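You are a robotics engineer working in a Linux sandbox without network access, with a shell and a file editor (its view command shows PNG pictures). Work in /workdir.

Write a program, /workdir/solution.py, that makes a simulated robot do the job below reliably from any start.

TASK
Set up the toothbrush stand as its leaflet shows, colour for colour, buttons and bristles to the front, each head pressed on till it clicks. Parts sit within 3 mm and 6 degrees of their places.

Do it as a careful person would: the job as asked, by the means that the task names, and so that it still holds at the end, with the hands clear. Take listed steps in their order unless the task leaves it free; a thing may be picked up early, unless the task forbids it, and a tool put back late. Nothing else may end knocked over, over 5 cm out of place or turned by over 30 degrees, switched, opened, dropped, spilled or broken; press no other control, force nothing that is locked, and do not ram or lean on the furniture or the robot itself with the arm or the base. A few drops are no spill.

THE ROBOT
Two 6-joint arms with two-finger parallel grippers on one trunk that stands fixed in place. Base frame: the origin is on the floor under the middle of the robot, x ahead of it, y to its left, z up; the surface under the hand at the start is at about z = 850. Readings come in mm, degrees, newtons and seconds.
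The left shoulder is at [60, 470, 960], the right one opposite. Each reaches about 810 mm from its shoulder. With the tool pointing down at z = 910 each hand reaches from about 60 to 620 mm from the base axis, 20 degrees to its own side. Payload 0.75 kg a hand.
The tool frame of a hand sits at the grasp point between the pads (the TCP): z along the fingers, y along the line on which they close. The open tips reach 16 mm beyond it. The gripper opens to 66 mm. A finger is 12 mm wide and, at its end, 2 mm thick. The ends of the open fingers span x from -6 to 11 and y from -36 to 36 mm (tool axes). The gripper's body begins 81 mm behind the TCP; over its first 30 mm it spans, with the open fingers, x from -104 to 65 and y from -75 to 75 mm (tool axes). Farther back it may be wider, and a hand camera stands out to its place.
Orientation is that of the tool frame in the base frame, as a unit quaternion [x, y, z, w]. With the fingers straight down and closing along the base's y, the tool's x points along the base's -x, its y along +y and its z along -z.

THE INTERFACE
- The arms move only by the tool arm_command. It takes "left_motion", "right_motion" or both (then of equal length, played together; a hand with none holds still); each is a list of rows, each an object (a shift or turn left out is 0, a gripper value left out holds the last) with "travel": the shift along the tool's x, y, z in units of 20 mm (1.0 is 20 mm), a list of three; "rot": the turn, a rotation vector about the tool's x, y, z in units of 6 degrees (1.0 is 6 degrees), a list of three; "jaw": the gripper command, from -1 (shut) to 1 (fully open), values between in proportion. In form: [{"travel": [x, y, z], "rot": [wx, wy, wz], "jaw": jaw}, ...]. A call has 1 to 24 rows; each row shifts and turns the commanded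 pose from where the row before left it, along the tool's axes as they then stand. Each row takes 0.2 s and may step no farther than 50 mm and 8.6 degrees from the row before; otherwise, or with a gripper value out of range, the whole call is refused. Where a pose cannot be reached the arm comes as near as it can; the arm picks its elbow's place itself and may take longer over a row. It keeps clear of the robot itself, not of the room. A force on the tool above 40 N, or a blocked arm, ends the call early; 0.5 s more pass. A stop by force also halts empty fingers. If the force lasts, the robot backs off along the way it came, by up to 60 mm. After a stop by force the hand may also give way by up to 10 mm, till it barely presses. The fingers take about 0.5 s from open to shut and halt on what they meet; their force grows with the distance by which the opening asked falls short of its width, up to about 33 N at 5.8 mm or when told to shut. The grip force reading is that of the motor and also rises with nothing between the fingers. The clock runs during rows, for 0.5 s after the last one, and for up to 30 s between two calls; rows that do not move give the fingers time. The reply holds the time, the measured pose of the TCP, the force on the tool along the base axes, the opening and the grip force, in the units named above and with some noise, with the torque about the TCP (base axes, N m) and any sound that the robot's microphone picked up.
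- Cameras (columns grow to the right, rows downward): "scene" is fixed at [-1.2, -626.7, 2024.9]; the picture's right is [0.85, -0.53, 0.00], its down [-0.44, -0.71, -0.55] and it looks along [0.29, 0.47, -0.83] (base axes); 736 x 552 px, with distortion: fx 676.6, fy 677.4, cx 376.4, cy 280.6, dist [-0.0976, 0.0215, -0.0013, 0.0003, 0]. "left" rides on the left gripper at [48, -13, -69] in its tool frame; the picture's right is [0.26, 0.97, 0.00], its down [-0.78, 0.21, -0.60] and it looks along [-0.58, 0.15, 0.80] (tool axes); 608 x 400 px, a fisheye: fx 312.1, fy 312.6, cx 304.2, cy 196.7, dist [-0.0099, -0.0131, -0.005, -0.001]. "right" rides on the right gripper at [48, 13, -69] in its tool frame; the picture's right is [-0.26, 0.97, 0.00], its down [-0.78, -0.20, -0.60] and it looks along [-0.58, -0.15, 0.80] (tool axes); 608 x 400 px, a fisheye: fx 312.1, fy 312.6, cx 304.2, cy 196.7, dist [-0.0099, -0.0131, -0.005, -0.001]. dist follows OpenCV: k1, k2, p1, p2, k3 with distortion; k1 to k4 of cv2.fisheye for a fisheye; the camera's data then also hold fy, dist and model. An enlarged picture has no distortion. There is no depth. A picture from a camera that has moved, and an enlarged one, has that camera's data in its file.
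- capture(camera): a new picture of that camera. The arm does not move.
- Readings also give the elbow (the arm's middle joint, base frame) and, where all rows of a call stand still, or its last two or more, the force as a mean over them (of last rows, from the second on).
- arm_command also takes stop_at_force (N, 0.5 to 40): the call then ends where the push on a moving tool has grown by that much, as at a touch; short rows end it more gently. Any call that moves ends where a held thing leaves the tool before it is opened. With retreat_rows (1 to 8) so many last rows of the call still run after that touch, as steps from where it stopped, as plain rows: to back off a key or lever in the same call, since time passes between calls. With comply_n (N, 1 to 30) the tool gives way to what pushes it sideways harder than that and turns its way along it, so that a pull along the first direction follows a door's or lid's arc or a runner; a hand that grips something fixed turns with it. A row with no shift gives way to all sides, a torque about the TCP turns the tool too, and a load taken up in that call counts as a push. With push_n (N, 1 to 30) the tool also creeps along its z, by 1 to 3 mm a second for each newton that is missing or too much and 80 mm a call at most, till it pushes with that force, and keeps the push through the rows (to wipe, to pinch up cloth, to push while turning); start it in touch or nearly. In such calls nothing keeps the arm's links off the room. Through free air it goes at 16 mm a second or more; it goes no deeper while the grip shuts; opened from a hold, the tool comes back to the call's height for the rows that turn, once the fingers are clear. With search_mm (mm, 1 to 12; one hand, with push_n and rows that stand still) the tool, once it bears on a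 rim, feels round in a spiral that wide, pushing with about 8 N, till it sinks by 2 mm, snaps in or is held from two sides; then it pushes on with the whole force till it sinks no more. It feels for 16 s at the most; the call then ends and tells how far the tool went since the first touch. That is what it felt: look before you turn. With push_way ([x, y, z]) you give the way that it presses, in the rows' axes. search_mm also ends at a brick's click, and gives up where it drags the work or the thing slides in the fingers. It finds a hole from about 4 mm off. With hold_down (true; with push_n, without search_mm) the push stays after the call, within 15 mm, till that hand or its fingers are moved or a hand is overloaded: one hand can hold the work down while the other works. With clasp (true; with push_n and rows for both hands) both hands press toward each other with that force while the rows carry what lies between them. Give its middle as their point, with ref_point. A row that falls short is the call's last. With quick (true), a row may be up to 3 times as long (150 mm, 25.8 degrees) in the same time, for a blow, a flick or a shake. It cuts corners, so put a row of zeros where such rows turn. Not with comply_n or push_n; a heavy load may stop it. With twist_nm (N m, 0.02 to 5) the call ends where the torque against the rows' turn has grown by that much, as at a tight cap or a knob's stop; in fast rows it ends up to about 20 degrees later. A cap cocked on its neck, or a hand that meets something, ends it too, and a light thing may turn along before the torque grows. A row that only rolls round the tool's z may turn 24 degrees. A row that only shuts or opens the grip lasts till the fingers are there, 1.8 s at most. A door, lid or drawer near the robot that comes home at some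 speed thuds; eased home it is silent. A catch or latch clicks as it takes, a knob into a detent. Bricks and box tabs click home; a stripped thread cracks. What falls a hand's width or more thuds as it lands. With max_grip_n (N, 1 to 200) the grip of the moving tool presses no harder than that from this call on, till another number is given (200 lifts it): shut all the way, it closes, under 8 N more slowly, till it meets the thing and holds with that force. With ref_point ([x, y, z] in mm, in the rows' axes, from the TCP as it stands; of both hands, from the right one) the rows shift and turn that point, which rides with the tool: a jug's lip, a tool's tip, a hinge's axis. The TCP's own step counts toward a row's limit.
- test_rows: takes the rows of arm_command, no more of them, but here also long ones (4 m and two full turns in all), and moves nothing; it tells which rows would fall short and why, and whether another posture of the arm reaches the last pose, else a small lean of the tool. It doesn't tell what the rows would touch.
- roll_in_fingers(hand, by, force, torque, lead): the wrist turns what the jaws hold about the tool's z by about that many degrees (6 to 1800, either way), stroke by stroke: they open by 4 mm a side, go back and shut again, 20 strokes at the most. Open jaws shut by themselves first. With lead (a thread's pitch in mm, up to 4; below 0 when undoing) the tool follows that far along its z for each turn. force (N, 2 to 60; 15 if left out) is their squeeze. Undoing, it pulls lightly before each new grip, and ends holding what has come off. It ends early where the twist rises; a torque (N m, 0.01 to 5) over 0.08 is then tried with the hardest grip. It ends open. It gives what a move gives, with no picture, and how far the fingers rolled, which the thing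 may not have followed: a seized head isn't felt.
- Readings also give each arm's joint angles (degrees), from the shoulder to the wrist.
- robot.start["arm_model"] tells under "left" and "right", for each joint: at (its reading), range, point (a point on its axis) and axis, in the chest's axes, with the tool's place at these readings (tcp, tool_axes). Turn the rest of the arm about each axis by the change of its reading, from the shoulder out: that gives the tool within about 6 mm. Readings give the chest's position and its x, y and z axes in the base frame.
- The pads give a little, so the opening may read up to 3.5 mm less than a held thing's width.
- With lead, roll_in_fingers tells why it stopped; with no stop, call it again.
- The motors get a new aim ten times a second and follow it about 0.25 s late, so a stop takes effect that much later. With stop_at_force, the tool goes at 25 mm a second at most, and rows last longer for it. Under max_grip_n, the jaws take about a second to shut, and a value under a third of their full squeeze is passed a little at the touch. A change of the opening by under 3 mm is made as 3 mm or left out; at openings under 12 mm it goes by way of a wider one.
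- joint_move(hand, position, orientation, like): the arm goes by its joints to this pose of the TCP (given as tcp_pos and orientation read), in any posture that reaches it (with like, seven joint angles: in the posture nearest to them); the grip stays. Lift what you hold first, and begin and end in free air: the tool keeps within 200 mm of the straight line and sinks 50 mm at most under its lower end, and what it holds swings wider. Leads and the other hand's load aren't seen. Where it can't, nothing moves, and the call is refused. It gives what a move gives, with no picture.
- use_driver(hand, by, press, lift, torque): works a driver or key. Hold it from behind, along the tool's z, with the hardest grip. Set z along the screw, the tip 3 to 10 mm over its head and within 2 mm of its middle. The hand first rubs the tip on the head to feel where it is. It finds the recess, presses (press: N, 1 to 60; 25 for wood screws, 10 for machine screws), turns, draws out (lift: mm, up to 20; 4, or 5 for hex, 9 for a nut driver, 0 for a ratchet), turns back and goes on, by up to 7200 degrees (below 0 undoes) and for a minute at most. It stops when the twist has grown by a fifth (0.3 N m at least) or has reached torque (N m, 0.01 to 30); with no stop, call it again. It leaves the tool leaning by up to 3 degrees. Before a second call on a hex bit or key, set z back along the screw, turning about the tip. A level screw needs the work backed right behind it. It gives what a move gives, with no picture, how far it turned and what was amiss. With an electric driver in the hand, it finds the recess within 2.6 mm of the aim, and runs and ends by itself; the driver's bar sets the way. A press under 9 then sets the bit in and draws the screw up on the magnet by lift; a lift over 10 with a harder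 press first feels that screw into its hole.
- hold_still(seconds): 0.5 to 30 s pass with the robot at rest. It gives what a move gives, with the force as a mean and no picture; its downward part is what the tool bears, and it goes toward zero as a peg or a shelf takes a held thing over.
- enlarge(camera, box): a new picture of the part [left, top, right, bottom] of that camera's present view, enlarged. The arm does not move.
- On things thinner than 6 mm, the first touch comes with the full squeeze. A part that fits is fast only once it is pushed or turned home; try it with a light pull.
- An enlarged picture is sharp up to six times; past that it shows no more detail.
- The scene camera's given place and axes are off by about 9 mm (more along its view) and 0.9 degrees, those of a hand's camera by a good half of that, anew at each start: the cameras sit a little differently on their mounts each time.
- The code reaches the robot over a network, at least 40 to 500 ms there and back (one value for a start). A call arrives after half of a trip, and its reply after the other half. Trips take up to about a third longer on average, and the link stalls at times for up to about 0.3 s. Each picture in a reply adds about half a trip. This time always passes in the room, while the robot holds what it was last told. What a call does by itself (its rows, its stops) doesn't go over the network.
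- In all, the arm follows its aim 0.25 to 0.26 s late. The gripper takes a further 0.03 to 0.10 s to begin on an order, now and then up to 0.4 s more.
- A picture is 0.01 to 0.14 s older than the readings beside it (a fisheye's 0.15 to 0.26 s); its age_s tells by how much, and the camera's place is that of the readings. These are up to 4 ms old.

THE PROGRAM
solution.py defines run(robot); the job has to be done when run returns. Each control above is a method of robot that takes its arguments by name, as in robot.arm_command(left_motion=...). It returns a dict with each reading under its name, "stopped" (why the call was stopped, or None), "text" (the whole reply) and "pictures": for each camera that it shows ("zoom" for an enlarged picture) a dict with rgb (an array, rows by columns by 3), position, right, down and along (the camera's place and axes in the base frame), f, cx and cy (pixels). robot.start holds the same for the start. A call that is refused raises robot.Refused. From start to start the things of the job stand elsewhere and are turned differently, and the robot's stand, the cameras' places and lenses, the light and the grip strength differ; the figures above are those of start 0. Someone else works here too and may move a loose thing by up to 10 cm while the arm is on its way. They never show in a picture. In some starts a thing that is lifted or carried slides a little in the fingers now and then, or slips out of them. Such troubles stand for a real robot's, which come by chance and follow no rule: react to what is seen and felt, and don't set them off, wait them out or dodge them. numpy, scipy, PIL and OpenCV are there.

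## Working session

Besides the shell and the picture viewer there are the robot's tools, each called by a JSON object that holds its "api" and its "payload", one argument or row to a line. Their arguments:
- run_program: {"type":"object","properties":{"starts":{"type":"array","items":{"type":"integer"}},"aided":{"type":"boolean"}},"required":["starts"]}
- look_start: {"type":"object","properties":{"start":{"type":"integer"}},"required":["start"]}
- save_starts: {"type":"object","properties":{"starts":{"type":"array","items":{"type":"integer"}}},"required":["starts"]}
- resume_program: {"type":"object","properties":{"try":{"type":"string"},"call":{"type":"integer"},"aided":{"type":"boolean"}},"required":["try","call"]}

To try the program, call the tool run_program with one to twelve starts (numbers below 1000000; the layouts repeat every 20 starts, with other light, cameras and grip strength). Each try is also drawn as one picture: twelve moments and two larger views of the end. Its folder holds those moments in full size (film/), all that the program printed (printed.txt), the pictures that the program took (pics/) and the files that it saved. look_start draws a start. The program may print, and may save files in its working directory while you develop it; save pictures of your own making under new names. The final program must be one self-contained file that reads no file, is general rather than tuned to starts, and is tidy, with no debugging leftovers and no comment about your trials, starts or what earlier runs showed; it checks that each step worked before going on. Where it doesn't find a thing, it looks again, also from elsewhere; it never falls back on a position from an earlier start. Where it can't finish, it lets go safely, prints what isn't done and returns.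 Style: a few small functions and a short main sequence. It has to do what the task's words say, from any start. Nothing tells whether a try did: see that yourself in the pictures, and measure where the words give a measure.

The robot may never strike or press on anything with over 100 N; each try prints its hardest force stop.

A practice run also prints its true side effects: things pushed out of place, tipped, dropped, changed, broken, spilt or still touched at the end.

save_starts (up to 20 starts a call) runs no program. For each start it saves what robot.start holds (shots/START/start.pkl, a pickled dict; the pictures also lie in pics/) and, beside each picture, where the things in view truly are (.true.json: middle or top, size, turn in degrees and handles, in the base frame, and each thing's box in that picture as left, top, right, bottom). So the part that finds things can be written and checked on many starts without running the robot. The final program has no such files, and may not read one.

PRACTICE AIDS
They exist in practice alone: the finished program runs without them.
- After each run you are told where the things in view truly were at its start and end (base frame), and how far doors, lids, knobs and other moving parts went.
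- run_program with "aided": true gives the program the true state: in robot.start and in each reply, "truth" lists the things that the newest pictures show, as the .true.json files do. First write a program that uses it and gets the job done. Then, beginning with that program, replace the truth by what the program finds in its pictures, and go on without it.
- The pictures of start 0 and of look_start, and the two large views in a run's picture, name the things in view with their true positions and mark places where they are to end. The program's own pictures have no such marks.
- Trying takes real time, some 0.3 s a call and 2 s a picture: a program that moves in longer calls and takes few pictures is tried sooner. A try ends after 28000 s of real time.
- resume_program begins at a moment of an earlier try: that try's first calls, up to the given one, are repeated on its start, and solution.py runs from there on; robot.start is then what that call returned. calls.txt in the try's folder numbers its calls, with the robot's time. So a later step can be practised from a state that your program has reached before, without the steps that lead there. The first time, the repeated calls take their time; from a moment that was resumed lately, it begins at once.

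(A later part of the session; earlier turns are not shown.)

```bash
cd /workdir; cat src/f_world.py
```

```text
from e_arm import *  # DEV

# ---------------------------------------------------------------- what is known, and how well

SLACK = doubt(1.0, 0.25)
SLIP = doubt((5, 1.5, 5), (3, 10, 3))  # how a part may have slid in the fingers, in the tool's axes
ROOM = np.array([[225, -640], [690, 560]])


class Belief:
    """The joint covariance of all frames: a Kalman filter that calibrates the arms while it places the parts."""

    def __init__(self, size):
        self.frames, self.cov = [], np.zeros((6 * size, 6 * size))

    def absorb(self, fit, J):
        """Take in a fit of a pose that depends on the unknowns as J tells."""
        link = self.cov @ J.T
        gain = link @ np.linalg.inv(np.eye(6) + fit.information @ (J @ link + fit.error))
        self.cov -= gain @ fit.information @ link.T
        self.cov = (self.cov + self.cov.T) / 2
        for frame in self.frames:
            frame.correct(gain[frame.slot] @ fit.pull)


class Frame:
    """A pose relative to a parent frame, or to the room. Its error is a twist in the parent's axes."""

    def __init__(self, belief, parent=None, local=np.eye(4), spread=np.zeros(6)):
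        self.belief, self.slot = belief, slice(6 * len(belief.frames), 6 * len(belief.frames) + 6)
        belief.frames.append(self)
        self.reset(parent, local, spread)

    def reset(self, parent, local, spread):
        self.parent, self.local = parent, local
        self.forget(0, spread)

    def forget(self, keep, spread, about=np.eye(4)):
        """Keep a share of what is known of the frame and add new doubt, given about a place in its own axes."""
        self.belief.cov[self.slot] *= keep
        self.belief.cov[:, self.slot] *= keep
        L = adjoint(self.local @ about) * spread
        self.belief.cov[self.slot, self.slot] += L @ L.T

    def correct(self, d):
        self.local = nudged(self.local, adjoint(inv(self.local)) @ d)

    @property
    def pose(self):
        return self.parent.pose @ self.local if self.parent else self.local

    def twists(self):
        return adjoint(self.parent.pose) if self.parent else np.eye(6)

    def sway(self):
        """How the frame moves in the room with each of the belief's unknowns."""
        J = self.parent.sway() if self.parent else np.zeros((6, len(self.belief.cov)))
        J[:, self.slot] = self.twists()
        return J

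    def against(self, other):
        """How the frame moves, in its own axes, as seen from another."""
        return adjoint(inv(self.pose)) @ (self.sway() - (other.sway() if other else 0))

    def spread(self, other):
        J = self.against(other)
        return np.sqrt(np.diag(J @ self.belief.cov @ J.T).clip(0))

    def attach(self, parent):
        """Go with another parent from now on."""
        local = inv(parent.pose) @ self.pose if parent else self.pose
        J, cov = adjoint(local) @ self.against(parent), self.belief.cov
        cov[self.slot] = J @ cov
        cov[:, self.slot] = cov @ J.T
        self.parent, self.local = parent, local


class Chain(Frame):
    """An arm's links, whose joints stand off their readings by unknown angles."""

    def __init__(self, belief, motors):
        super().__init__(belief, spread=np.array([1.2, 0.4, 0.4, 3.0, 1.8, 3.5]) * DEG)
        self.motors, self.errors = motors, np.zeros(6)

    def correct(self, d):
        self.errors = self.errors + d

    @property
    def pose(self):
        return self.motors.place(self.motors.q + self.errors)

    def twists(self):
        _, points, axes = linkage(self.motors.shoulder, self.motors.q + self.errors)
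        return np.c_[np.cross(points, axes), axes].T


class Thing(Frame):
    def __init__(self, belief, name, kind):
        super().__init__(belief)
        self.name, self.kind, self.shape = name, kind, kind.shape
        self.known = self.turn_known = self.placed = self.fallen = False
        self.failed_grips = []

    def loosen(self, mm, degrees):
        """Add doubt along and about the room's axes."""
        self.forget(1, doubt(mm, degrees), pose(self.pose[:3, :3].T, self.shape.middle))

    def slip(self, share):
        self.forget(1, share * SLIP, inv(self.local))

    @property
    def middle(self):
        return apply(self.pose, self.shape.middle)


class Arm(Motors):
    """An arm as it truly stands."""

    def __init__(self, robot, hand, belief):
        super().__init__(robot, hand)
        self.lens = Picture(robot.start["pictures"][hand])
        self.mount = inv(self.read) @ self.lens.place
        self.chain = Chain(belief, self)
        self.tool = Frame(belief, self.chain, spread=SLACK)
        self.camera = Frame(belief, self.tool, self.mount, doubt((3.5, 3.5, 6), 0.45))
        self.held, self.clicked = None, False

    def update(self, reply):
        """Take in new readings; the error that the model doesn't explain changes as the arm travels."""
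        before = self.read
        self.note(reply)
        keep = np.exp(-norm(offset(before, self.read) * (1, 1, 1, 200, 200, 200)) / 500)
        self.tool.local = nudged(np.eye(4), keep * offset(np.eye(4), self.tool.local))
        self.tool.forget(keep, np.sqrt(1 - keep ** 2) * SLACK)

    def parts(self):
        return [(PALM, self.tool.pose), (jaws_shape(round(self.width, 1)), self.tool.pose)]

    def joints(self, T):
        """The readings at which the tool truly is at T."""
        return angles(self.shoulder, T @ inv(self.tool.local)) - self.chain.errors

    def truly(self, q):
        return self.place(q + self.chain.errors) @ self.tool.local

    def reach(self, T):
        """The readings for T if the arm gets there, else None."""
        q = self.joints(T)
        return q if (q > LOWEST).all() and (q < HIGHEST).all() else None

    def line(self, T, step=6.0):
        """A straight path from here to T."""
        here = self.tool.pose
        d = offset(here, T)
        n = int(max(norm(d[:3]) / step, norm(d[3:]) * 300 / step)) + 1
        return [self.joints(nudged(here, d * (k + 1) / n)) for k in range(n)]

    def sweep(self, corners):
        """A path from here through joint angles, eased at its corners."""
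        path, last = [], self.q
        for q in corners:
            span = max(norm(self.place(q)[:3, 3] - self.place(last)[:3, 3]) / 26, np.abs(q - last).max() / (4 * DEG))
            n = int(span) + 2
            path += [last + (q - last) * (1 - np.cos(np.pi * (k + 1) / n)) / 2 for k in range(n)]
            last = q
        return path

    def send(self, rows, **options):
        """Play rows; false if the robot stopped them."""
        for first in range(0, len(rows), 24):
            reply = self.robot.arm_command(**{self.hand + "_motion": rows[first:first + 24]}, **options)
            self.update(reply)
            self.clicked = self.clicked or "snap" in reply["text"] or "click" in reply["text"]
            if reply["stopped"]:
                self.rest()
                return False
        return True

    def rest(self):
        """Tell the arm outright to stay where it is, so that its aim is known again."""
        self.aim, self.bias = self.q - self.sag(self.q), np.zeros(6)
        T = self.place(self.aim)
        with contextlib.suppress(self.robot.Refused):
            self.update(self.robot.joint_move(hand=self.hand, position=T[:3, 3].tolist(), like=list(self.posture),
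                                              orientation=Rotation.from_matrix(T[:3, :3]).as_quat().tolist()))
            note("rest", self.read[:3, 3] - self.place(self.aim + self.sag(self.aim))[:3, 3])  # DEV

    def follow(self, path, extra=0.0, free=True):
        done = self.send(self.rows(self.aims(path, extra)) + [{}])
        note("follow", self, path[-1], free)  # DEV
        if done and free:
            self.learn(path[-1])
        return done

    def miss(self, T):
        """How far the fingertips, or the foot of what they hold, are from where they would be at T."""
        points = [(0, 0, 10)] + ([self.held.local[:3, 3]] if self.held else [])
        return norm(apply(T, points) - apply(self.tool.pose, points)).max()

    def settle(self, T, within=0.8, tries=5):
        self.follow(self.line(T))
        for _ in range(tries):
            if self.miss(T) < within:
                break
            self.follow([self.joints(T)])

    def slide(self, d, **options):
        """Shift the aim without turning it, which the robot follows far more finely than a turn."""
        A, n = self.place(self.aim), int(norm(d) / 2) + 1
        wrist = A[:3, 3] + d - HAND * A[:3, 2] - self.shoulder
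        d = d - wrist * max(1 - STRETCH / norm(wrist), 0)
        self.aim = angles(self.shoulder, shift(*d) @ A)
        return self.send([{"travel": (A[:3, :3].T @ d / n / 20).tolist()}] * n + [{}], **options)

    def slope(self, T):
        """The way up from T, per mm of height, along which shoulder and elbow each keep their direction."""
        q = self.joints(T)
        d = np.subtract(*[linkage(self.shoulder, a)[1][3] for a in (q - np.array([0, 0.45, 0.9, 0, 0, 0]) * DEG, q)])
        return d / d[2]

    def jaws(self, width, **options):
        return self.send([{"jaw": float(np.clip(width / 33 - 1, -1, 1))}, {}], **options)


class View:
    """A picture from a hand's camera, and the fitting of things to it."""

    def __init__(self, world, arm, data):
        self.arm, self.other, self.things, self.fixtures = arm, world.other(arm), world.things, world.fixtures
        self.picture = Picture(data)
        self.lens = inv(arm.read @ arm.mount) @ self.picture.place
        self.jaws = jaws_shape(round(arm.width, 1))

    @property
    def pose(self):
        return self.arm.camera.pose @ self.lens

    def screens(self, thing):
        """What may stand between the camera and a thing."""
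        camera = inv(self.pose)
        screens = [(self.jaws, camera @ self.arm.tool.pose, 0.8 + norm(self.arm.camera.spread(self.arm.tool)[:3]))]
        if norm(self.other.tool.pose[:3, 3] - thing.middle) < 250:
            screens += [(shape, camera @ T, 1.2) for shape, T in self.other.parts()]
        screens += [(shape, camera @ T, 0) for shape, T in self.fixtures if norm(T[:3, 3] - thing.pose[:3, 3]) < 30]
        at = apply(camera, thing.middle)
        for other in self.things:
            there = apply(camera, other.middle)
            apart = np.arccos(np.clip(at @ there / norm(at) / norm(there), -1, 1))
            if other is not thing and other.known and apart < 1.5 * (thing.shape.radius / norm(at) + other.shape.radius / norm(there)):
                screens.append((other.shape, camera @ other.pose, -0.3))
        return screens

    def fit(self, thing, screens=None, shape=None):
        J, T = thing.against(self.arm.camera), inv(self.pose) @ thing.pose
        if thing.shape is TUBE and (self.is_held(thing) or inv(T)[2, 3] < 170):
            shape = TUBE_SIDE
        screens = self.screens(thing) if screens is None else screens
        return Fit(shape or thing.shape, T, J @ thing.belief.cov @ J.T, self.picture, screens), J

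    def is_held(self, thing):
        return thing in (self.arm.held, self.other.held)

    def track(self, thing):
        """True if the thing is about where it was thought to be, False if it isn't, None if the view can't tell."""
        at = apply(inv(self.pose), thing.middle)
        margin = -self.picture.focal[0] * thing.shape.radius / norm(at)
        if norm(at) > 520 or not self.picture.holds(self.picture.project(at), margin) and norm(at) > 200:
            return None
        fit, J = self.fit(thing)
        note("track", self, thing, fit)  # DEV
        if fit.length < 40:
            return None
        if self.is_held(thing) and fit.length > 100 and (fit.edges < 0.75 or fit.surprise > 6):
            fit = self.slid(thing, fit)
        if fit.edges > 0.54 and fit.surprise < 6:
            thing.belief.absorb(fit, J)
            return True
        return False if fit.edges < 0.4 or fit.length > 150 else None

    def slid(self, thing, fit):
        """The fit of a held thing, unless one in which it has slid in the fingers is clearly better."""
        cov = thing.belief.cov.copy()
        thing.slip(1)
        wide, _ = self.fit(thing)
        note("slid", thing.name, *np.round([fit.edges, wide.edges, wide.length / fit.length], 2), offset(fit.T, wide.T) / doubt(1, 1))  # DEV
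        if wide.edges > max(fit.edges + 0.12 * (fit.surprise < 6), 0.62) and wide.length > 0.7 * fit.length:
            return wide
        thing.belief.cov = cov
        return fit

    def find_held(self, thing):
        """Find a thing that has slid far down between the fingers."""
        def merit(local):
            thing.local = local
            fit, _ = self.fit(thing)
            note("hangs", offset(start, local)[2], fit.edges, fit.colour)  # DEV
            return fit.edges + fit.colour

        thing.slip(1)
        start = thing.local  # DEV
        thing.local = max([thing.local @ shift(z=-drop) for drop in range(0, 60, 8)], key=merit)
        self.track(thing)

    def find(self, thing):
        """Search the whole view for a thing."""
        kind, shape = thing.kind, thing.shape
        step = np.clip(np.ptp(shape.solids[0].points, axis=0)[:2].min() / 7, 3, 7)
        spots = np.mgrid[ROOM[0, 0]:ROOM[1, 0]:step, ROOM[0, 1]:ROOM[1, 1]:step, :1].reshape(3, -1).T
        spots = spots[norm(spots[:, :2] - self.pose[:2, 3]) < 330]
        bodies = [(t.shape.solids[0], inv(t.pose)) for t in self.things if t.known and t is not thing]

        def vacant(points):
            return np.min([np.full(len(points), 9.0)] + [body.distance(apply(T, points)) for body, T in bodies], 0) > 4

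        def try_at(T):
            thing.reset(None, T, np.zeros(6))
            thing.loosen((step, step, 0.3 if shape is BASE else 2.5), 4 if lies(T) else (0.2, 0.2, 10 * bool(kind.period)))
            return self.fit(thing)

        spots, best = spots[vacant(spots + (0, 0, kind.level + 4))], None
        scan, marks = (edge_sightings, shape.points) if shape is BASE else (sightings, [shape.middle] + [(0, 0, 0)] * thing.fallen)
        for T in likeliest(scan(shape, kind.rests(thing.fallen), spots, self.picture, self.pose), marks, 4 + 4 * thing.fallen):
            fit, _ = try_at(T)
            note("find", self, thing, fit)  # DEV
            likely = fit.share > 0.55 and fit.edges > kind.edges and fit.colour > kind.colour
            if likely and vacant(apply(self.pose @ fit.T, [8 * UP]))[0] and (not best or fit.edges + fit.colour > best[0]):
                best = fit.edges + fit.colour, T
        if best:
            fit, J = try_at(best[1])
            thing.loosen((300, 300, 0), (0, 0, 90 * bool(kind.period or lies(best[1]))))
            thing.belief.absorb(fit, J)
            thing.known, thing.turn_known = True, kind.period < 6 and shape is not TUBE or shape is BASE
        return bool(best)

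    def find_turn(self, thing):
        """Try a thing at every turn about its axis that it may have, and take the one that stands out."""
        period, T, screens = thing.kind.period, inv(self.pose) @ thing.pose, self.screens(thing)
        turns = np.arange(-36, 37, 4) * DEG if thing.turn_known else np.arange(0, period - DEG, 4 * DEG)
        scores = np.array([turn_score(thing.shape, T @ pose(rz(turn)), self.picture, screens) for turn in turns])
        best = turns[scores.argmax()]
        rivals = np.abs(wrap(turns - best, period)) > (14 if thing.shape is HEAD else 35) * DEG
        note("turn", thing.name, *np.round([best / DEG, scores.max(), scores[rivals].max()]))  # DEV
        if scores.max() - scores[rivals].max() > 5 and (abs(best) > 6 * DEG or not thing.turn_known):
            thing.local = thing.local @ pose(rz(best))
            thing.loosen(0.2, (0, 0, 4))
            thing.turn_known = bool(self.track(thing)) or thing.turn_known

    def see_tufts(self, thing):
        """Take a head's turn from the tips of its tufts; false if they don't show well."""
        eye = apply(inv(thing.pose), self.pose[:3, 3])
        if thing.shape is not HEAD or -eye[1] < 0.57 * norm(eye[:2]) or self.picture.focal[0] < 3.5 * norm(eye - TUFTS.middle):
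            return False
        fit, J = self.fit(thing, [], TUFTS)
        note("tufts", self.arm.hand, *np.round([fit.edges, fit.share, heading(eye) / DEG + 90, offset(inv(self.pose) @ thing.pose, fit.T)[5] / DEG], 2))  # DEV
        if fit.edges > 0.8:
            thing.belief.absorb(fit, J)
        return fit.edges > 0.8
```

```bash
cd /workdir; cat src/d_see.py; cat src/_head.txt
```

```text
from c_parts import *  # DEV

# ---------------------------------------------------------------- pictures

OPPONENTS = np.float32([[0.3, 0.9, -0.45], [0.5, -0.9, -0.45], [0.2, 0, 0.9]])


def likeness(tones, wanted):
    return 1 / (1 + ((((tones - wanted) / (0.3, 0.09, 0.09)) ** 2).sum(-1) / 6) ** 2)


class Picture:
    """A picture with its lens, and the edges in it."""

    def __init__(self, data):
        self.rgb = data["rgb"]
        self.place = pose(np.array([data["right"], data["down"], data["along"]]).T, data["position"])
        self.place[:3, :3] = rot(rotvec(self.place))
        self.fisheye, self.dist = data.get("model") == "fisheye", data.get("dist")
        self.focal = np.array([data["f"], data.get("fy", data["f"])])
        self.centre = np.array([data["cx"], data["cy"]])
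        self.size = np.array(self.rgb.shape[1::-1])
        self.light = self.rgb.astype(np.float32) + 30
        self.tones = np.log(self.light) @ OPPONENTS
        self.smooth = cv2.GaussianBlur(self.tones, (0, 0), 0.7)
        self.cache = {}

    def project(self, points):
        """Pixels of points given in the camera's axes."""
        xy, z = points[..., :2], points[..., 2:]
        if not self.fisheye:
            return self.centre + self.focal * xy / np.maximum(z, 1e-3)
        r = norm(xy)[..., None] + 1e-9
        t = np.arctan2(r, z)
        return self.centre + self.focal * xy / r * t * np.polyval([*self.dist[::-1], 1], np.minimum(t, 1.2) ** 2)

    def holds(self, pixels, margin=3):
        inside = ((pixels > margin) & (pixels < self.size - 1 - margin)).all(-1)
        if self.fisheye:
            inside &= norm((pixels - self.centre) / self.focal) < 0.97
        return inside

    def tones_at(self, pixels):
        u, v = np.moveaxis((pixels + 0.5).clip(0, self.size - 1).astype(int), -1, 0)
        return self.smooth[v, u]

    def match(self, pixels, tones):
        return likeness(self.tones_at(pixels), tones)

    def edge_maps(self, level):
        """Edge strength across each of eight directions, spread over 2 ** level pixels."""
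        if level not in self.cache:
            step = 2 ** max(level - 1, 0)
            tones = self.tones if level < 2 else cv2.GaussianBlur(self.tones, (0, 0), step / 3)[::step, ::step]
            gx, gy = (cv2.Sobel(tones, -1, i, 1 - i, scale=1 / 8) for i in (1, 0))
            xx, xy, yy = (cv2.transform(a * b, np.ones((1, 3))) for a, b in ((gx, gx), (gx, gy), (gy, gy)))
            maps = []
            for a in np.arange(8) * np.pi / 8:
                c, s = np.float32([np.cos(a), np.sin(a)])
                across = c * c * xx + 2 * c * s * xy + s * s * yy
                strength = across / (xx + yy + 0.03 ** 2) * (across / (xx + yy + 1e-9)) ** 2
                if level:
                    strength = cv2.dilate(strength, np.ones((3, 3), np.uint8))
                maps.append(cv2.GaussianBlur(strength, (0, 0), 1.0 if level else 0.7))
            self.cache[level] = np.array(maps), step
        return self.cache[level]

    def profiles(self, pixels, normals, reach):
        """The light along each normal, in half-pixel steps."""
        steps = np.arange(-2 * reach, 2 * reach + 1) / 2
        light = 0
        for side in (-1.5, 0, 1.5):
            at = (pixels + side * normals[:, ::-1] * (1, -1))[:, None] + steps[:, None] * normals[:, None]
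            light = light + cv2.remap(self.light, at.astype(np.float32), None, cv2.INTER_CUBIC, borderMode=cv2.BORDER_REPLICATE) / 3
        return steps, light.clip(20)


class Outline:
    """Points on the edges of a shape that a picture should show, with the shape at T in the camera's axes."""

    def __init__(self, shape, T, picture, screens=(), count=500):
        eye = inv(T)[:3, 3]
        facing = shape.sides[..., :3] @ eye + shape.sides[..., 3] > 0
        rim = (facing[:, 0] != facing[:, 1]) & shape.outer
        edges = np.flatnonzero((rim | shape.sharp & (facing[:, 0] | ~shape.outer)) & shape.painted)
        a, b = shape.ends[edges, 0], shape.ends[edges, 1]
        pieces = np.ceil(norm(b - a) / 8).astype(int)
        part = np.arange(pieces.sum()) - np.repeat(np.cumsum(pieces) - pieces, pieces)
        edges, way = np.repeat(edges, pieces), np.repeat((b - a) / pieces[:, None], pieces, 0)
        a = np.repeat(a, pieces, 0) + way * part[:, None]
        ua, ub = picture.project(apply(T, a)), picture.project(apply(T, a + way))
        near = picture.holds(ua, -20) & picture.holds(ub, -20) | picture.holds((ua + ub) / 2)
        length = norm(ub - ua) * near
        run = np.cumsum(length)
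        self.spacing = max(run[-1] / count, 1.5)
        at = np.arange(self.spacing / 2, run[-1], self.spacing)
        i = np.searchsorted(run, at)
        points = a[i] + way[i] * (1 - (run[i] - at) / length[i])[:, None]
        bare = ~shape.hides(points, eye)
        seen = bare & in_sight(points, T, picture, screens)
        self.share = seen.sum() / max(bare.sum(), 1) * (norm(way) @ near) / norm(way).sum()
        self.picture, self.points, self.edge = picture, points[seen], edges[i[seen]]
        self.way = way[i[seen]] / norm(way[i[seen]])[:, None]
        self.out = shape.sides[self.edge, :, :3].sum(1)
        self.rim, self.tones, self.round = rim[self.edge], shape.tones[self.edge], shape.round[self.edge]
        self.place(T)

    def place(self, T):
        """Pixels, outward normals and how the pixels move with a nudge of the shape."""
        near = self.picture.project(apply(T, self.points[:, None] + 0.01 * np.eye(4, 3, -1)))
        self.pixels, slope = near[:, 0], (near[:, 1:] - near[:, :1]).transpose(0, 2, 1) / 0.01
        self.motion = np.concatenate([slope, np.cross(self.points[:, None], slope)], 2)
        self.motion[self.round, :, 5] = 0
        along, out = (np.einsum("nij,nj->ni", slope, v) for v in (self.way, self.out))
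        normals = along[:, ::-1] * (1, -1) / (norm(along)[:, None] + 1e-9)
        self.normals = normals * np.where((normals * out).sum(1) < 0, -1, 1)[:, None]
        self.rate = np.einsum("ni,nij->nj", self.normals, self.motion)

    def scores(self, nudges, level):
        """How well the outline lies on edges, with its own colours inside, after each nudge."""
        maps, step = self.picture.edge_maps(level)
        some = slice(None, None, len(self.points) // 100 + 1)
        at = self.pixels[some] + np.tensordot(nudges, self.motion[some], (1, 2))
        u, v = np.moveaxis((at / step + 0.5).clip(0, np.array(maps.shape[:0:-1]) - 1).astype(int), -1, 0)
        way = np.round(heading(self.normals[some].T) * 8 / np.pi).astype(int) % 8
        inner = at[:, ::3] - (2 + step / 2) * self.normals[some][::3]
        return maps[way, v, u].mean(1) + 0.3 * self.picture.match(inner, self.tones[some][::3]).mean(1)

    def misses(self, sigma):
        """Distance along each normal to the likeliest edge, and the trust in it."""
        steps, light = self.picture.profiles(self.pixels, self.normals, int(np.ceil(2.5 * sigma)) + 2)
        strength = norm((light[:, 2:] - light[:, :-2]) / light.mean(1, keepdims=True) @ OPPONENTS)
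        left, mid, right, steps = strength[:, 2:-4], strength[:, 3:-3], strength[:, 4:-2], steps[4:-4]
        match = likeness(np.log(light[:, :-8]) @ OPPONENTS, self.tones[:, None])
        worth = (mid >= left) * (mid > right) * mid / (mid + 0.06) * np.exp(-0.5 * (steps / sigma) ** 2)
        worth *= np.where(self.rim[:, None], 0.4 + 0.6 * match, 1)
        n, k = np.arange(len(mid)), worth.argmax(1)
        left, mid, right = left[n, k], mid[n, k], right[n, k]
        miss = steps[k] + 0.25 * ((left - right) / (left - 2 * mid + right - 1e-9)).clip(-1, 1)
        return miss, (worth[n, k] > 0) * mid ** 4 / (mid ** 4 + 0.05 ** 4)


def search(shape, T, L, picture, screens):
    """Coarse to fine search for the nudge L z that lays the outline best on the picture's edges."""
    z, spread, rng = np.zeros(6), np.eye(6) * 1.4, np.random.default_rng(0)
    for _ in range(6):
        outline = Outline(shape, nudged(T, L @ z), picture, screens, 250)
        if len(outline.points) < 15:
            break
        reach = np.sqrt(((outline.motion @ L @ spread) ** 2).sum((1, 2)).mean())
        if reach < 1.5:
            break
        level = int(np.clip(np.log2(reach / 2.5) + 0.5, 0, 4))
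        steps = np.vstack([np.zeros(6), rng.standard_normal((800, 6)) @ spread.T])
        merit = outline.scores(steps @ L.T, level) - 0.002 * ((z + steps) ** 2).sum(1)
        best = steps[np.argsort(-merit)[:12]]
        z = z + best[0]
        spread = root(0.5 * (best - best[0]).T @ (best - best[0]) / 11 + 0.08 * spread @ spread.T)
    return z


def in_sight(points, T, picture, screens):
    """Which points of a thing at T lie in the picture and behind none of the screens."""
    seen = picture.holds(picture.project(apply(T, points)))
    for other, S, grow in screens:
        if seen.any():
            seen[seen] = ~other.hides(apply(inv(S) @ T, points[seen]), inv(S)[:3, 3], grow)
    return seen


def colouring(shape, T, picture, screens):
    """How well the picture shows the colours of a shape's faces."""
    (points, normals, tones), eye = shape.paint, inv(T)[:3, 3]
    facing = (((eye - points) * normals).sum(1) / norm(eye - points)).clip(0)
    weights = facing * ~shape.hides(points, eye) * in_sight(points, T, picture, screens)
    return (weights @ picture.match(picture.project(apply(T, points)), tones) + 0.25) / (weights.sum() + 0.5)


class Fit:
    """The pose of a shape near T that best explains a picture; T is doubtful by the covariance cov.

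    A seventh unknown lets the outline swell or shrink a little, so that a part's width says little about its distance.
    """

    def __init__(self, shape, T, cov, picture, screens):
        self.T, self.length, self.share, self.edges, self.colour = T, 0, 0, 0, 0
        self.error = shape.error
        L = root(cov + self.error)
        z = search(shape, T, L, picture, screens)
        scale = picture.focal[0] / norm(apply(T, shape.middle))
        for n, sigma in enumerate((2.5, 1.8, 1.3, 1.0, 1.0)):
            if n in (0, 3):
                outline = Outline(shape, nudged(T, L @ z), picture, screens)
                if len(outline.points) < 15:
                    return
            outline.place(nudged(T, L @ z))
            miss, trust = outline.misses(sigma)
            A, step = np.c_[outline.rate @ L, (0.15 + 0.18 * scale) * outline.rim], np.zeros(7)
            unit = min(outline.spacing / 20, 40 / len(miss)) / (0.35 ** 2 + (0.1 * scale) ** 2)
            for _ in range(3):
                weight = unit * trust / (1 + ((miss - A @ step) / (0.7 * sigma + 0.05 * scale)) ** 2) ** 2
                step = np.linalg.solve(A.T @ (weight[:, None] * A) + np.eye(7), A.T @ (weight * miss) - np.r_[z, 0])
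            before, z = z, z + step[:6]
        rate = np.c_[outline.rate, A[:, 6]]
        sums = rate.T @ (weight[:, None] * np.c_[rate, miss + A[:, :6] @ before])
        sums = sums[:6] - np.outer(sums[:6, 6], sums[6]) / (sums[6, 6] + 1)
        self.information, self.pull = sums[:, :6], sums[:, 7]
        self.surprise, self.T, self.length, self.share = norm(z), nudged(T, L @ z), len(miss) * outline.spacing, outline.share
        self.edges = (trust * (np.abs(miss - A @ step) < 0.8 + 0.1 * scale)).mean()
        self.colour = colouring(shape, self.T, picture, screens)


def turn_score(shape, T, picture, screens):
    """How well a picture shows those features of a shape that tell its turn."""
    outline, scale = Outline(shape, T, picture, screens), picture.focal[0] / norm(apply(T, shape.middle))
    miss, trust = outline.misses(1 + 0.3 * scale) if len(outline.points) else np.zeros((2, 0))
    score = (trust * np.exp(-(miss / (0.7 + 0.3 * scale)) ** 2) - 0.3)[~outline.round].sum() * outline.spacing / scale
    if shape is HEAD:
        seen = ~shape.hides(BLUE_TUFTS, inv(T)[:3, 3]) & in_sight(BLUE_TUFTS, T, picture, screens)
        blue = (picture.tones_at(picture.project(apply(T, BLUE_TUFTS))) @ (0, -1, 1) / 0.3).clip(0, 1)
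        score += 2 * (blue - 0.4) @ seen
    return score


def sightings(shape, rests, spots, picture, camera):
    """Scores and poses of a shape in one of its rests, shifted to one of the spots; only where its colour shows."""
    body = shape.solids[0]
    probe = body.middle + lathe((0.37 * np.ptp(body.points, axis=0)[:2].min(), 0), n=5)
    for rest in rests:
        pixels = picture.project(apply(inv(camera), spots[:, None] + apply(rest, probe)))
        tinted = spots[(picture.match(pixels, TONES[body.colour]) * picture.holds(pixels)).mean(1) > 0.3]
        cells, members = np.unique((tinted / 60).round(), axis=0, return_inverse=True)
        for k in range(len(cells)):
            near = tinted[members == k]
            outline = Outline(shape, inv(camera) @ shift(*near.mean(0)) @ rest, picture, count=100)
            if outline.share > 0.5 and len(outline.points) > 15:
                scores = outline.scores(np.c_[(near - near.mean(0)) @ rest[:3, :3], 0 * near], 1)
                yield scores.max(), shift(*near[scores.argmax()]) @ rest


def edge_sightings(shape, rests, spots, picture, camera):
    """The same by edges, for a flat thing; the picture is first redrawn as if it looked straight down."""
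    down, f = pose(np.diag([1.0, -1, -1]), camera[:3, 3]), (camera[2, 3] - TABLE) / 2.2
    v, u = np.mgrid[-190:190, -190:190]
    at = picture.project(apply(inv(camera) @ down, np.dstack([u, v, 0 * u + f]))).astype(np.float32)
    plan = Picture({"rgb": cv2.remap(picture.rgb, at, None, cv2.INTER_LINEAR), "f": f, "cx": 190, "cy": 190,
                    **dict(zip(("right", "down", "along", "position"), down[:3].T))})
    spots = spots[picture.holds(picture.project(apply(inv(camera), spots + TABLE * UP)))]
    below = camera[:3, 3] * (1, 1, 0)
    for rest in rests if len(spots) else []:
        outline = Outline(shape, inv(down) @ shift(*below) @ rest, plan)
        scores = outline.scores(np.c_[(spots - below) @ rest[:3, :3], 0 * spots], 1)
        yield scores.max(), shift(*spots[scores.argmax()]) @ rest


def likeliest(sightings, points, count):
    """The best few poses that put the points in different places."""
    best = []
    for score, T in sorted(sightings, key=lambda s: -s[0]):
        if score < 0.15 or len(best) == count:
            break
        if all(norm(apply(T, points) - apply(other, points)).max() > 20 for other in best):
            best.append(T)
    return best
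"""Set up the toothbrush stand as its leaflet shows.

The hands' cameras fit models of the parts to their pictures; one Kalman filter holds the parts' poses and the arms' errors.
The base is turned to face the robot, then each part is gripped by one hand and lowered into its seat while the other watches.
"""
```

```bash
cd /workdir; cat dev/hooks.py dev/drops.py dev/lg.sh dev/stub.py; cat tmp/pl4.py
```

```text
"""dev hooks: note() calls in the sources end up here"""
import builtins,os,pickle,time,sys
sys.path[:0]=['/workdir/src']
import numpy as np, cv2
cv2.setNumThreads(1)
from d_see import *
np.set_printoptions(precision=1,suppress=True,linewidth=220)
LOG=[]; S=dict(live=False,n=0,calls=0,fits=[],truth=None)
def say(*a):
    if S['live']:
        with open('log.txt','a') as f: print(f"[{S['calls']}]",*a,file=f)
def overlay(view):
    im=np.ascontiguousarray(view.picture.rgb[...,::-1])
    for t in view.things:
        if not t.known or norm(t.middle-view.pose[:3,3])>520: continue
        o=Outline(t.shape,inv(view.pose)@t.pose,view.picture,view.screens(t),300)
        if len(o.points)==0: continue
        m,tr=o.misses(1.5)
        for u,mm,tt in list(zip(o.pixels,m,tr))[::2]:
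            cv2.circle(im,tuple(np.round(u*16).astype(int)),9,(0,255,0) if abs(mm)<1.3 and tt>.3 else (255,0,255),-1,cv2.LINE_AA,4)
    return im
def short(n): return ''.join(w[:4] if i==0 else w[0].upper() for i,w in enumerate(n.split()))
def note(tag,*a):
    if not S['live']: LOG.append((tag,*a)); return
    if tag=='world': return S.get('world')
    if tag=='lifted': return S.get('lifted',lambda j:None)(a[0])
    if tag in('track','find'):
        v,t,f=a
        if f.length: S['fits'].append(f"{'?' if tag=='find' else ''}{short(getattr(t,'name','jaws'))} {f.edges:.2f}/{f.colour:.2f}/s{f.share:.1f}/z{f.surprise:.0f}".replace('0.','.'))
    elif tag=='view':
        S['n']+=1; v=a[0]; os.makedirs('ov',exist_ok=True); cv2.imwrite(f"ov/{S['n']:03d}.jpg",overlay(v),[1,88])
        say(f"view {S['n']} {v.arm.hand[0]}",' '.join(S['fits'])); S['fits']=[]
    elif tag=='follow':
        arm,q,free=a; d=arm.place(arm.q)[:3,3]-arm.place(q)[:3,3]
        say('  go',arm.place(q)[:3,3].round(),'miss',d,'dq',np.array2string((arm.q-q)/DEG,precision=2),'F',arm.force.round(),'w',arm.width,'' if free else 'contact')
    elif tag=='truth':
        j=a[0]; TR=S['seen']
        def tp(t):
            c=[x for x in TR if x['k']==key(t.name)]
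            if not c: return None
            x=min(c,key=lambda x:norm(np.array(x['centre'])-t.middle)); return x
        x,b,h=tp(j.thing),tp(j.world.base),tp(j.host)
        if x and b:
            B=pose(rz(b['yaw']*DEG),(*b['centre'][:2],850)); per=j.thing.kind.period/DEG or 1e-9
            E=inv(j.world.base.pose)@j.thing.pose
            say('TRUE',j.thing.name,'at',apply(inv(B),x['centre']),'yaw %.0f'%wrap(x['yaw']-b['yaw'],per),'tilt',x['tilt'],'| est',apply(E,j.thing.shape.middle),'yaw %.1f'%wrap(heading(E[:,0])/DEG,per),'age',S['calls']-x['call'])
    elif tag in('mark','shot'):
        w=a[0]; r=w.robot; objs=[w,w.left,w.right]
        for o in objs: o.robot=None
        for arm in objs[1:]: arm.lens.cache={}; arm.lens.light=arm.lens.tones=arm.lens.smooth=arm.lens.rgb=None
        os.makedirs('st',exist_ok=True); Saver(open(f"st/{'v' if tag=='shot' else ''}{S['calls']}.pkl",'wb')).dump(w)
        for o in objs: o.robot=r
        if tag=='mark': say('MARK',*a[1:],'cpu %.0f'%time.process_time())
    else: say(tag,*a)
builtins.note=note
def fixed():
    import c_parts as c
    d={('shape',n):k.shape for n,k in c.KINDS.items()}; d.update({('kind',n):k for n,k in c.KINDS.items()}); d['collar',]=c.COLLAR; d['leaflet',]=c.LEAFLET
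    return d
class Saver(pickle.Pickler):
    def persistent_id(s,o):
        if type(o).__name__ in('Shape','Kind'): return next((k for k,v in fixed().items() if v is o),('none',))
class Loader(pickle.Unpickler):
    def persistent_load(s,k): return fixed().get(k)
def load(path):
    w=Loader(open(path,'rb')).load()
    import c_parts as c
    for t in w.things: t.kind=c.KINDS[t.name]; t.shape=t.kind.shape; t.__dict__.setdefault('failed_grips',[]); t.__dict__.setdefault('fallen',False)
    return w
def shot(run,call):
    "the world before the picture of that call, and its view"
    import glob,json,f_world
    run=glob.glob(f'/workdir/runs/{run}*')[0]; w=load(f'{run}/st/v{call}.pkl'); d=pickle.load(open(f'{run}/st/p{call}.pkl','rb'))
    d['rgb']=cv2.imdecode(d['rgb'],1); return w,f_world.View(w,getattr(w,d['hand']),d)
def key(n):
    n=n.split(); return next((k for k in('base','bar','white','black','pink','blue','green','yellow','cover','head','cup','tube','floss') if k in n),' '.join(n))
S['seen']=[]
def spy(truth):
    "keeps the newest true places and logs what has moved"
    truth=truth['things'] if isinstance(truth,dict) else truth
    for t in truth:
        if 'centre' not in t: continue
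        t=dict(t,k=key(t['name']),call=S['calls']); same=[x for x in S['seen'] if x['k']==t['k']]
        d=lambda x:norm(np.subtract(x['centre'],t['centre'])); old=min(same,key=d) if same else None
        if old and (d(old)<12 or t['k'] not in('head','cover')): S['seen'].remove(old)
        if old and (d(old)>3 or abs(t['tilt']-old['tilt'])>3 or abs(wrap(t['yaw']-old['yaw'],360))>3): S.setdefault('moves',[]).append(f"{t['k']} {t['centre']} y{t['yaw']:.0f} t{t['tilt']} d{d(old):.0f}".replace('.0',''))
        S['seen'].append(t)
    if S.get('moves'): say('  spy','; '.join(S.pop('moves')))
class Rec:
    "wraps robot: counts and logs calls"
    def __init__(s,robot,calls=0):
        s._r=robot; s.start=robot.start; s.Refused=robot.Refused; s.f=open('log.pkl','wb'); S.update(live=True,calls=calls)
    def __getattr__(s,name):
        def call(**kw):
            r=getattr(s._r,name)(**kw); S['calls']+=1
            for p in (r.get('pictures') or {}).values():
                os.makedirs('st',exist_ok=True); pickle.dump({**p,'hand':kw.get('camera'),'rgb':cv2.imencode('.png',p['rgb'])[1]},open(f"st/p{S['calls']}.pkl",'wb'))
            if r.get('truth') and r.get('pictures'): spy(r['truth'])
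            d={k:v for k,v in r.items() if k not in('pictures','scene','left','right','zoom')}
            pickle.dump((name,kw,d),s.f); s.f.flush()
            extra=[l for l in r['text'].splitlines() if any(w in l.lower() for w in('sound','click','thud','heard'))]
            if r['stopped'] or extra: say('!!',name,r['stopped'],*extra)
            return r
        return call
def restore(robot,path):
    w=load(path); robot=Rec(robot,int(os.path.basename(path)[:-4].lstrip('v')))
    for o in(w,w.left,w.right): o.robot=robot
    S['world']=w
    return robot
"practice only: lets parts fall on purpose, to try the recovery"
import os,hooks
from k_main import *
def arm_for(robot,plans,spare):
    "starts whose right hand begins near one of the spare x values get no drops"
    if any(abs(robot.start['right_tcp_pos'][0]-x)<0.6 and abs(robot.start['right_tcp_pos'][1]-y)<0.6 for x,y in spare): return
    for k in range(99):
        try: os.mkdir(f'/workdir/tmp/tickets/{k}'); break
        except FileExistsError: pass
    todo=list(plans[k%len(plans)]); rng=np.random.default_rng(k); print('drops',todo)
    def lifted(job):
        word=next((w for w in todo if w in job.thing.name),None)
        if not word or job.host is None: return
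        todo.remove(word); arm=job.arm; a=rng.uniform(0,2*np.pi); p=arm.tool.pose[:3,3]
        tip=shift(*p)@pose(rot(np.array([np.cos(a),np.sin(a),0])*18*DEG))@shift(*-p)
        aside=(-45,0) if 'handle' in job.thing.name else (0,0)
        note('DROP',job.thing.name)
        arm.follow(arm.line(shift(*aside,30)@tip@arm.tool.pose)); arm.jaws(66)
        arm.follow(arm.line(shift(z=50)@arm.tool.pose)); arm.jaws(0); arm.send([{}]*5)
    hooks.S['lifted']=lifted
#!/bin/bash
# lg.sh RUN pattern
for d in /workdir/runs/$1*; do echo "== $(basename $d) $(tail -1 $d/printed.txt | cut -c1-150)"; grep -E "$2" $d/log.txt | cut -c1-${3:-170}; done
import os; os.environ['OMP_NUM_THREADS']=os.environ['OPENBLAS_NUM_THREADS']='1'
import sys; sys.path[:0]=['/workdir/dev','/workdir/src']
import hooks,traceback,k_main
RESUME=None
def run(robot):
    try: k_main.run(hooks.restore(robot,RESUME) if RESUME else hooks.Rec(robot))
    except Exception as e:
        note('FAIL',traceback.format_exc()); print('FAIL',repr(e))
import sys; sys.path[:0]=['/workdir/dev']
from fake import *
import k_main,time
out=[]
def detail(j):
    o=[]; w=j.world; arm=j.arm
    for E,T in ((upright(j.thing.pose),)*2,(j.goal@shift(z=j.way.drop),)*2):
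        T=E@j.grip; path=[arm.joints(P) for P in (T,T@shift(z=-20),T@shift(z=-45),shift(z=j.way.clear-j.way.drop+10)@T)]; wd=min(j.width+MARGIN,66)
        obs=[(t.name,t.shape,t.pose) for t in w.things if t is not j.thing]+[('fix%d'%i,*f) for i,f in enumerate(w.fixtures)]+[('self',j.thing.shape,E)]
        g=sorted((w.room(arm,path[:3] if n=='self' else path,wd,[(s,P)],floor=0).min(),n) for n,s,P in obs)[:2]
        o.append('az%.0f s%.1f '%(heading(T[:,2])/DEG,max(map(strain,path)))+','.join('%s %.0f'%(hooks.short(n),d) for d,n in g))
    return '[h%s t%s '%j.chosen[1][0][1:3]+' | '.join(o)+']'
def do(j):
    out.append('%s%s%.1f'%(j.thing.name[0],j.arm.hand[0].upper(),j.cost)+(detail(j) if j.cost>float(sys.argv[2]) else '')); j.thing.reset(j.host,j.seat,doubt(1,1)); j.thing.placed=j.host is not None; return True
Job.carry=Job.do=do; Job.check=lambda j:None; k_main.locate=lambda w,t:None; k_main.turn_base=lambda w:None; k_main.true_up=lambda w,h:None
k_main.slide_base=lambda w,p:w.base.reset(None,pose(rz(FACING),p),doubt(1,1))
for s in eval(sys.argv[1]):
    w=fake(s); out.clear(); t=time.time()
    try: face_base(w); set_up(w)
    except Stuck as e: out.append(str(e))
    print(s,*out,'%.0fs'%(time.time()-t),flush=True)
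```

```bash
cd /workdir; export OMP_NUM_THREADS=1 OPENBLAS_NUM_THREADS=1; cat dev/fake.py | head -40; (python tmp/pl4.py "range(0,10)" 3 > tmp/pl_a.txt &  python tmp/pl4.py "range(10,20)" 3 > tmp/pl_b.txt; wait); cat tmp/pl_a.txt tmp/pl_b.txt
```

```text
"a world laid out from the truth"
import sys; sys.path[:0]=['/workdir/dev','/workdir/src']
import hooks
from k_main import *
from data import things
def fake(s):
    w=hooks.load('/workdir/runs/023_start4/st/91.pkl'); w.fixtures=[]
    for arm in(w.left,w.right): arm.chain.errors*=0; arm.tool.local=np.eye(4)
    for t in w.things: t.known=False; t.failed_grips=[]
    for k,T in things(s):
        n=k+' handle' if k in('white','black','pink') else k+' ring' if k in('blue','green','yellow') else k
        t=next(t for t in w.things if t.name==n and not t.known); t.reset(None,T,doubt(1,1)); t.known=True
    furnish(w); return w
10 bL1.2 bL1.4 pL0.2 wL0.2 bL0.8 gL1.3 yL0.6 bL0.6 hR2.2 hR2.5 hR2.6 cR1.3 cR1.2 cR1.9 cR0.3 tR2.3 fR0.5 18sTraceback (most recent call last):
  File "/workdir/tmp/pl4.py", line 19, in <module>
    try: face_base(w); set_up(w)
                       ~~~~~~^^^
  File "/workdir/src/k_main.py", line 124, in set_up
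    heads = [put(world, "head", handles[k], pose(rz(-0.7 * yaw_on(handles[k], base)), 145 * UP)) for k in (1, 2, 0)]
             ~~~^^^^^^^^^^^^^^^^^^^^^^^^^^^^^^^^^^^^^^^^^^^^^^^^^^^^^^^^^^^^^^^^^^^^^^^^^^^^^^^^
  File "/workdir/src/k_main.py", line 48, in put
    if job.do() and job is direct:
       ~~~~~~^^
  File "/workdir/tmp/pl4.py", line 14, in do
    out.append('%s%s%.1f'%(j.thing.name[0],j.arm.hand[0].upper(),j.cost)+(detail(j) if j.cost>float(sys.argv[2]) else '')); j.thing.reset(j.host,j.seat,doubt(1,1)); j.thing.placed=j.host is not None; return True
                                                                          ~~~~~~^^^
  File "/workdir/tmp/pl4.py", line 7, in detail
    for E,T in ((upright(j.thing.pose),)*2,(j.goal@shift(z=j.way.drop),)*2):
                 ^^^^^^^
NameError: name 'upright' is not defined. Did you mean: 'copyright'?
Traceback (most recent call last):
  File "/workdir/tmp/pl4.py", line 19, in <module>
    try: face_base(w); set_up(w)
                       ~~~~~~^^^
  File "/workdir/src/k_main.py", line 131, in set_up
    put(world, "cover", head, shift(0, -3.9, 54.3) @ pose(rz(-yaw_on(head, base) / 2)))
    ~~~^^^^^^^^^^^^^^^^^^^^^^^^^^^^^^^^^^^^^^^^^^^^^^^^^^^^^^^^^^^^^^^^^^^^^^^^^^^^^^^^
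  File "/workdir/src/k_main.py", line 48, in put
    if job.do() and job is direct:
       ~~~~~~^^
  File "/workdir/tmp/pl4.py", line 14, in do
    out.append('%s%s%.1f'%(j.thing.name[0],j.arm.hand[0].upper(),j.cost)+(detail(j) if j.cost>float(sys.argv[2]) else '')); j.thing.reset(j.host,j.seat,doubt(1,1)); j.thing.placed=j.host is not None; return True
                                                                          ~~~~~~^^^
  File "/workdir/tmp/pl4.py", line 7, in detail
    for E,T in ((upright(j.thing.pose),)*2,(j.goal@shift(z=j.way.drop),)*2):
                 ^^^^^^^
NameError: name 'upright' is not defined. Did you mean: 'copyright'?
```

```bash
cd /workdir; export OMP_NUM_THREADS=1 OPENBLAS_NUM_THREADS=1; sed -i 's/upright(j.thing.pose)/settled(j.thing.pose)/' tmp/pl4.py; (python tmp/pl4.py "range(0,10)" 3 > tmp/pl_a.txt &  python tmp/pl4.py "range(10,20)" 3 > tmp/pl_b.txt; wait); cat tmp/pl_a.txt tmp/pl_b.txt; sed -n '/def lies/,/^$/p;/def settled/,/^$/p' src/*.py
```

```text
0 bL1.6 pL0.2 wL0.2 bL0.7 gL0.8 yL0.6 bL0.6 hR2.2 hR3.4[h16 t35 az114 s0.0 self 6,cove 7 | az68 s0.0 yellR 6,self 6] hR2.3 cR0.7 cR0.3 cR0.5 cR0.3 tR3.5[h29 t60 az46 s0.6 fix3 6,bar 6 | az40 s0.2 base 5,self 7] fR0.5 19s
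1 bL1.4 pL0.2 wL0.2 bL0.7 gL0.8 yL0.6 bL0.6 hR2.2 hR3.4[h16 t45 az-10 s0.0 self 7,head 15 | az-22 s0.2 head 4,yellR 6] hR5.4[h16 t35 az60 s0.1 flos 2,cove 5 | az23 s0.0 greeR 6,self 6] cR0.4 cR0.5 cR0.4 cR0.3 tR0.9 fR0.7 18s
2 bL2.1 pL0.2 wL0.2 bL0.6 gL0.6 yL0.6 bL0.6 hL2.3 hR4.1[h16 t50 az68 s0.0 cove 6,self 7 | az23 s0.1 yellR 6,self 7] hR5.6[h16 t50 az88 s0.0 tube 1,cove 7 | az68 s0.0 greeR 6,self 7] cR0.4 cL1.9 cR0.9 cL0.8 cR0.8 cR0.6 tR1.0 fR0.5 19s
3 bL1.3 pL0.2 wL0.3 bL1.2 gL1.6 yL0.6 bL0.6 hR2.2 hR2.3 hR2.6 cR0.5 cR0.6 cR0.4 cR0.3 tR4.2[h29 t60 az-10 s0.4 fix3 6,bar 6 | az-10 s0.0 base 5,cup 6] fR0.5 17s
4 bL1.4 pL0.2 wL0.2 bL0.8 gL1.3 yL0.6 bL0.6 hR2.2 hR2.3 hR2.2 cR0.8 cR0.3 cR3.7[h17 t25 az-59 s0.0 fix4 2,cup 3 | az90 s0.0 self 7,head 10] cR0.3 tR2.1 fR0.8 18s
5 bL2.2 pL0.2 wL0.2 bL0.7 gL0.6 yL0.6 bL0.6 hR2.2 hR2.3 hR2.0 cR1.2 cR0.3 cR1.2 cR0.4 tR2.5 fR0.7 21s
6 bL1.5 pL0.2 wL0.2 bL0.9 gL1.4 yL0.6 bL0.6 hR1.9 hR1.9 hR1.9 cR1.2 cR3.6[h17 t30 az27 s0.8 self 7,bar 25 | az90 s0.2 self 7,head 10] cR2.9 cR0.3 tR5.2[h29 t40 az45 s0.5 fix3 5,self 6 | az40 s0.6 base 3,self 6] fR0.5 18s
7 bL1.6 pL0.2 wL0.3 bL1.0 gL2.3 yL0.7 bL0.6 hR2.2 hR2.9 hR2.2 cR6.9[h17 t55 az51 s0.0 bar 4,base 4 | az90 s0.1 head 2,self 7] cR0.7 cR0.8 cR0.5 tR2.8 fR0.7 30s
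8 bL1.6 pL0.2 wL0.2 bL0.7 gL0.8 yL0.6 bL0.6 hL2.2 hR1.9 hR2.9 cR4.6[h17 t50 az3 s0.2 self 7,cove 12 | az90 s0.5 self 7,head 8] cR2.2 cR1.6 cR0.4 tR3.0 fR0.7 17s
9 bL1.6 pL0.2 wL0.2 bL0.7 gL0.7 yL0.6 bL0.6 hR2.5 hR4.6[h16 t50 az152 s0.2 flos 3,cove 6 | az112 s0.0 yellR 6,self 7] hR2.0 cR3.0[h17 t50 az85 s0.0 self 7,bar 13 | az90 s0.2 self 7,head 8] cR1.3 cR1.1 cR0.3 tR2.7 fR0.5 18s
10 bL1.2 bL1.4 pL0.2 wL0.2 bL0.8 gL1.3 yL0.6 bL0.6 hR2.2 hR2.5 hR2.6 cR1.3 cR1.2 cR1.9 cR0.3 tR2.3 fR0.5 16s
11 bL1.8 bL2.1 pL0.2 wL0.2 bL0.7 gL0.6 yL0.6 bL0.6 hL2.4 hR0.7 hR2.3 hR0.5 hR2.3 cR4.4[h17 t50 az135 s0.0 self 7,bar 13 | az90 s0.4 self 7,head 8] cR0.8 cR1.6 cR0.2 cR0.4 tR0.8 fR0.9 24s
12 bL1.4 pL0.2 wL0.2 bL0.7 gL0.6 yL0.6 bL0.6 hR2.2 hR2.2 hR2.0 cR1.4 cR0.7 cR0.5 cR0.3 tR2.9 fR0.6 19s
13 bL1.6 pL0.2 wL0.2 bL0.8 gL1.3 yL0.6 bL0.6 hR2.1 hR2.2 hR2.6 cR0.9 cR0.5 cR0.3 cR0.3 tR0.8 fR0.5 15s
14 bL2.1 pL0.2 wL0.2 bL0.7 gL0.7 yL0.6 bL0.6 hR2.6 hR2.1 hR2.0 cR3.5[h17 t50 az-6 s0.0 self 7,bar 13 | az90 s0.3 self 7,head 8] cR2.4 cR1.9 cR0.3 tR1.2 fR0.6 18s
15 bL1.3 pL0.2 wL0.2 bL2.0 gL2.6 yL0.7 bL0.6 hR2.2 hR2.2 hR2.6 cR0.4 cR0.4 cR0.6 cR0.3 tR0.8 fR0.5 21s
16 bL1.0 pL0.2 wL0.2 bL0.6 gL0.6 yL0.6 bL0.6 hR2.5 hR2.2 hR2.1 cR1.9 cR4.8[h17 t35 az49 s1.1 self 7,cup 12 | az90 s0.0 self 7,head 10] cR7.0[h17 t25 az-63 s0.0 cup -1,self 7 | az90 s0.0 self 7,head 10] cR0.3 tR1.6 fR0.7 38s
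17 bL1.6 pL0.2 wL0.2 bL0.8 gL1.3 yL0.6 bL0.6 hR2.2 hR3.8[h16 t50 az60 s0.0 cove 4,self 7 | az23 s0.0 yellR 6,self 7] hR2.5 cR1.0 cR0.3 cR0.4 cR0.3 tR0.8 fR0.5 17s
18 bL1.4 pL0.2 wL0.2 bL0.7 gL0.9 yL0.6 bL0.6 hR2.2 hR2.3 hR2.2 cR0.4 cR0.4 cR0.4 cR0.3 tR4.7[h29 t60 az58 s0.0 flos 5,fix3 6 | az50 s0.8 base 5,self 7] fR0.7 19s
19 bL1.9 pL0.2 wL0.2 bL0.7 gL0.7 yL0.6 bL0.6 hR2.6 hR2.1 hR2.3 hR1.7 hR2.2 cR3.5[h17 t50 az-2 s0.0 self 7,bar 13 | az90 s0.3 self 7,head 8] cR0.5 cR2.9 cR0.3 tR0.8 fR0.8 19s
def lies(T):
    return lean(T) > 50 * DEG

def settled(T):
    """The pose set quite upright, unless it lies on its side."""
    return T if lies(T) else pose(rz(heading(T[:, 0])), T[:3, 3])
```

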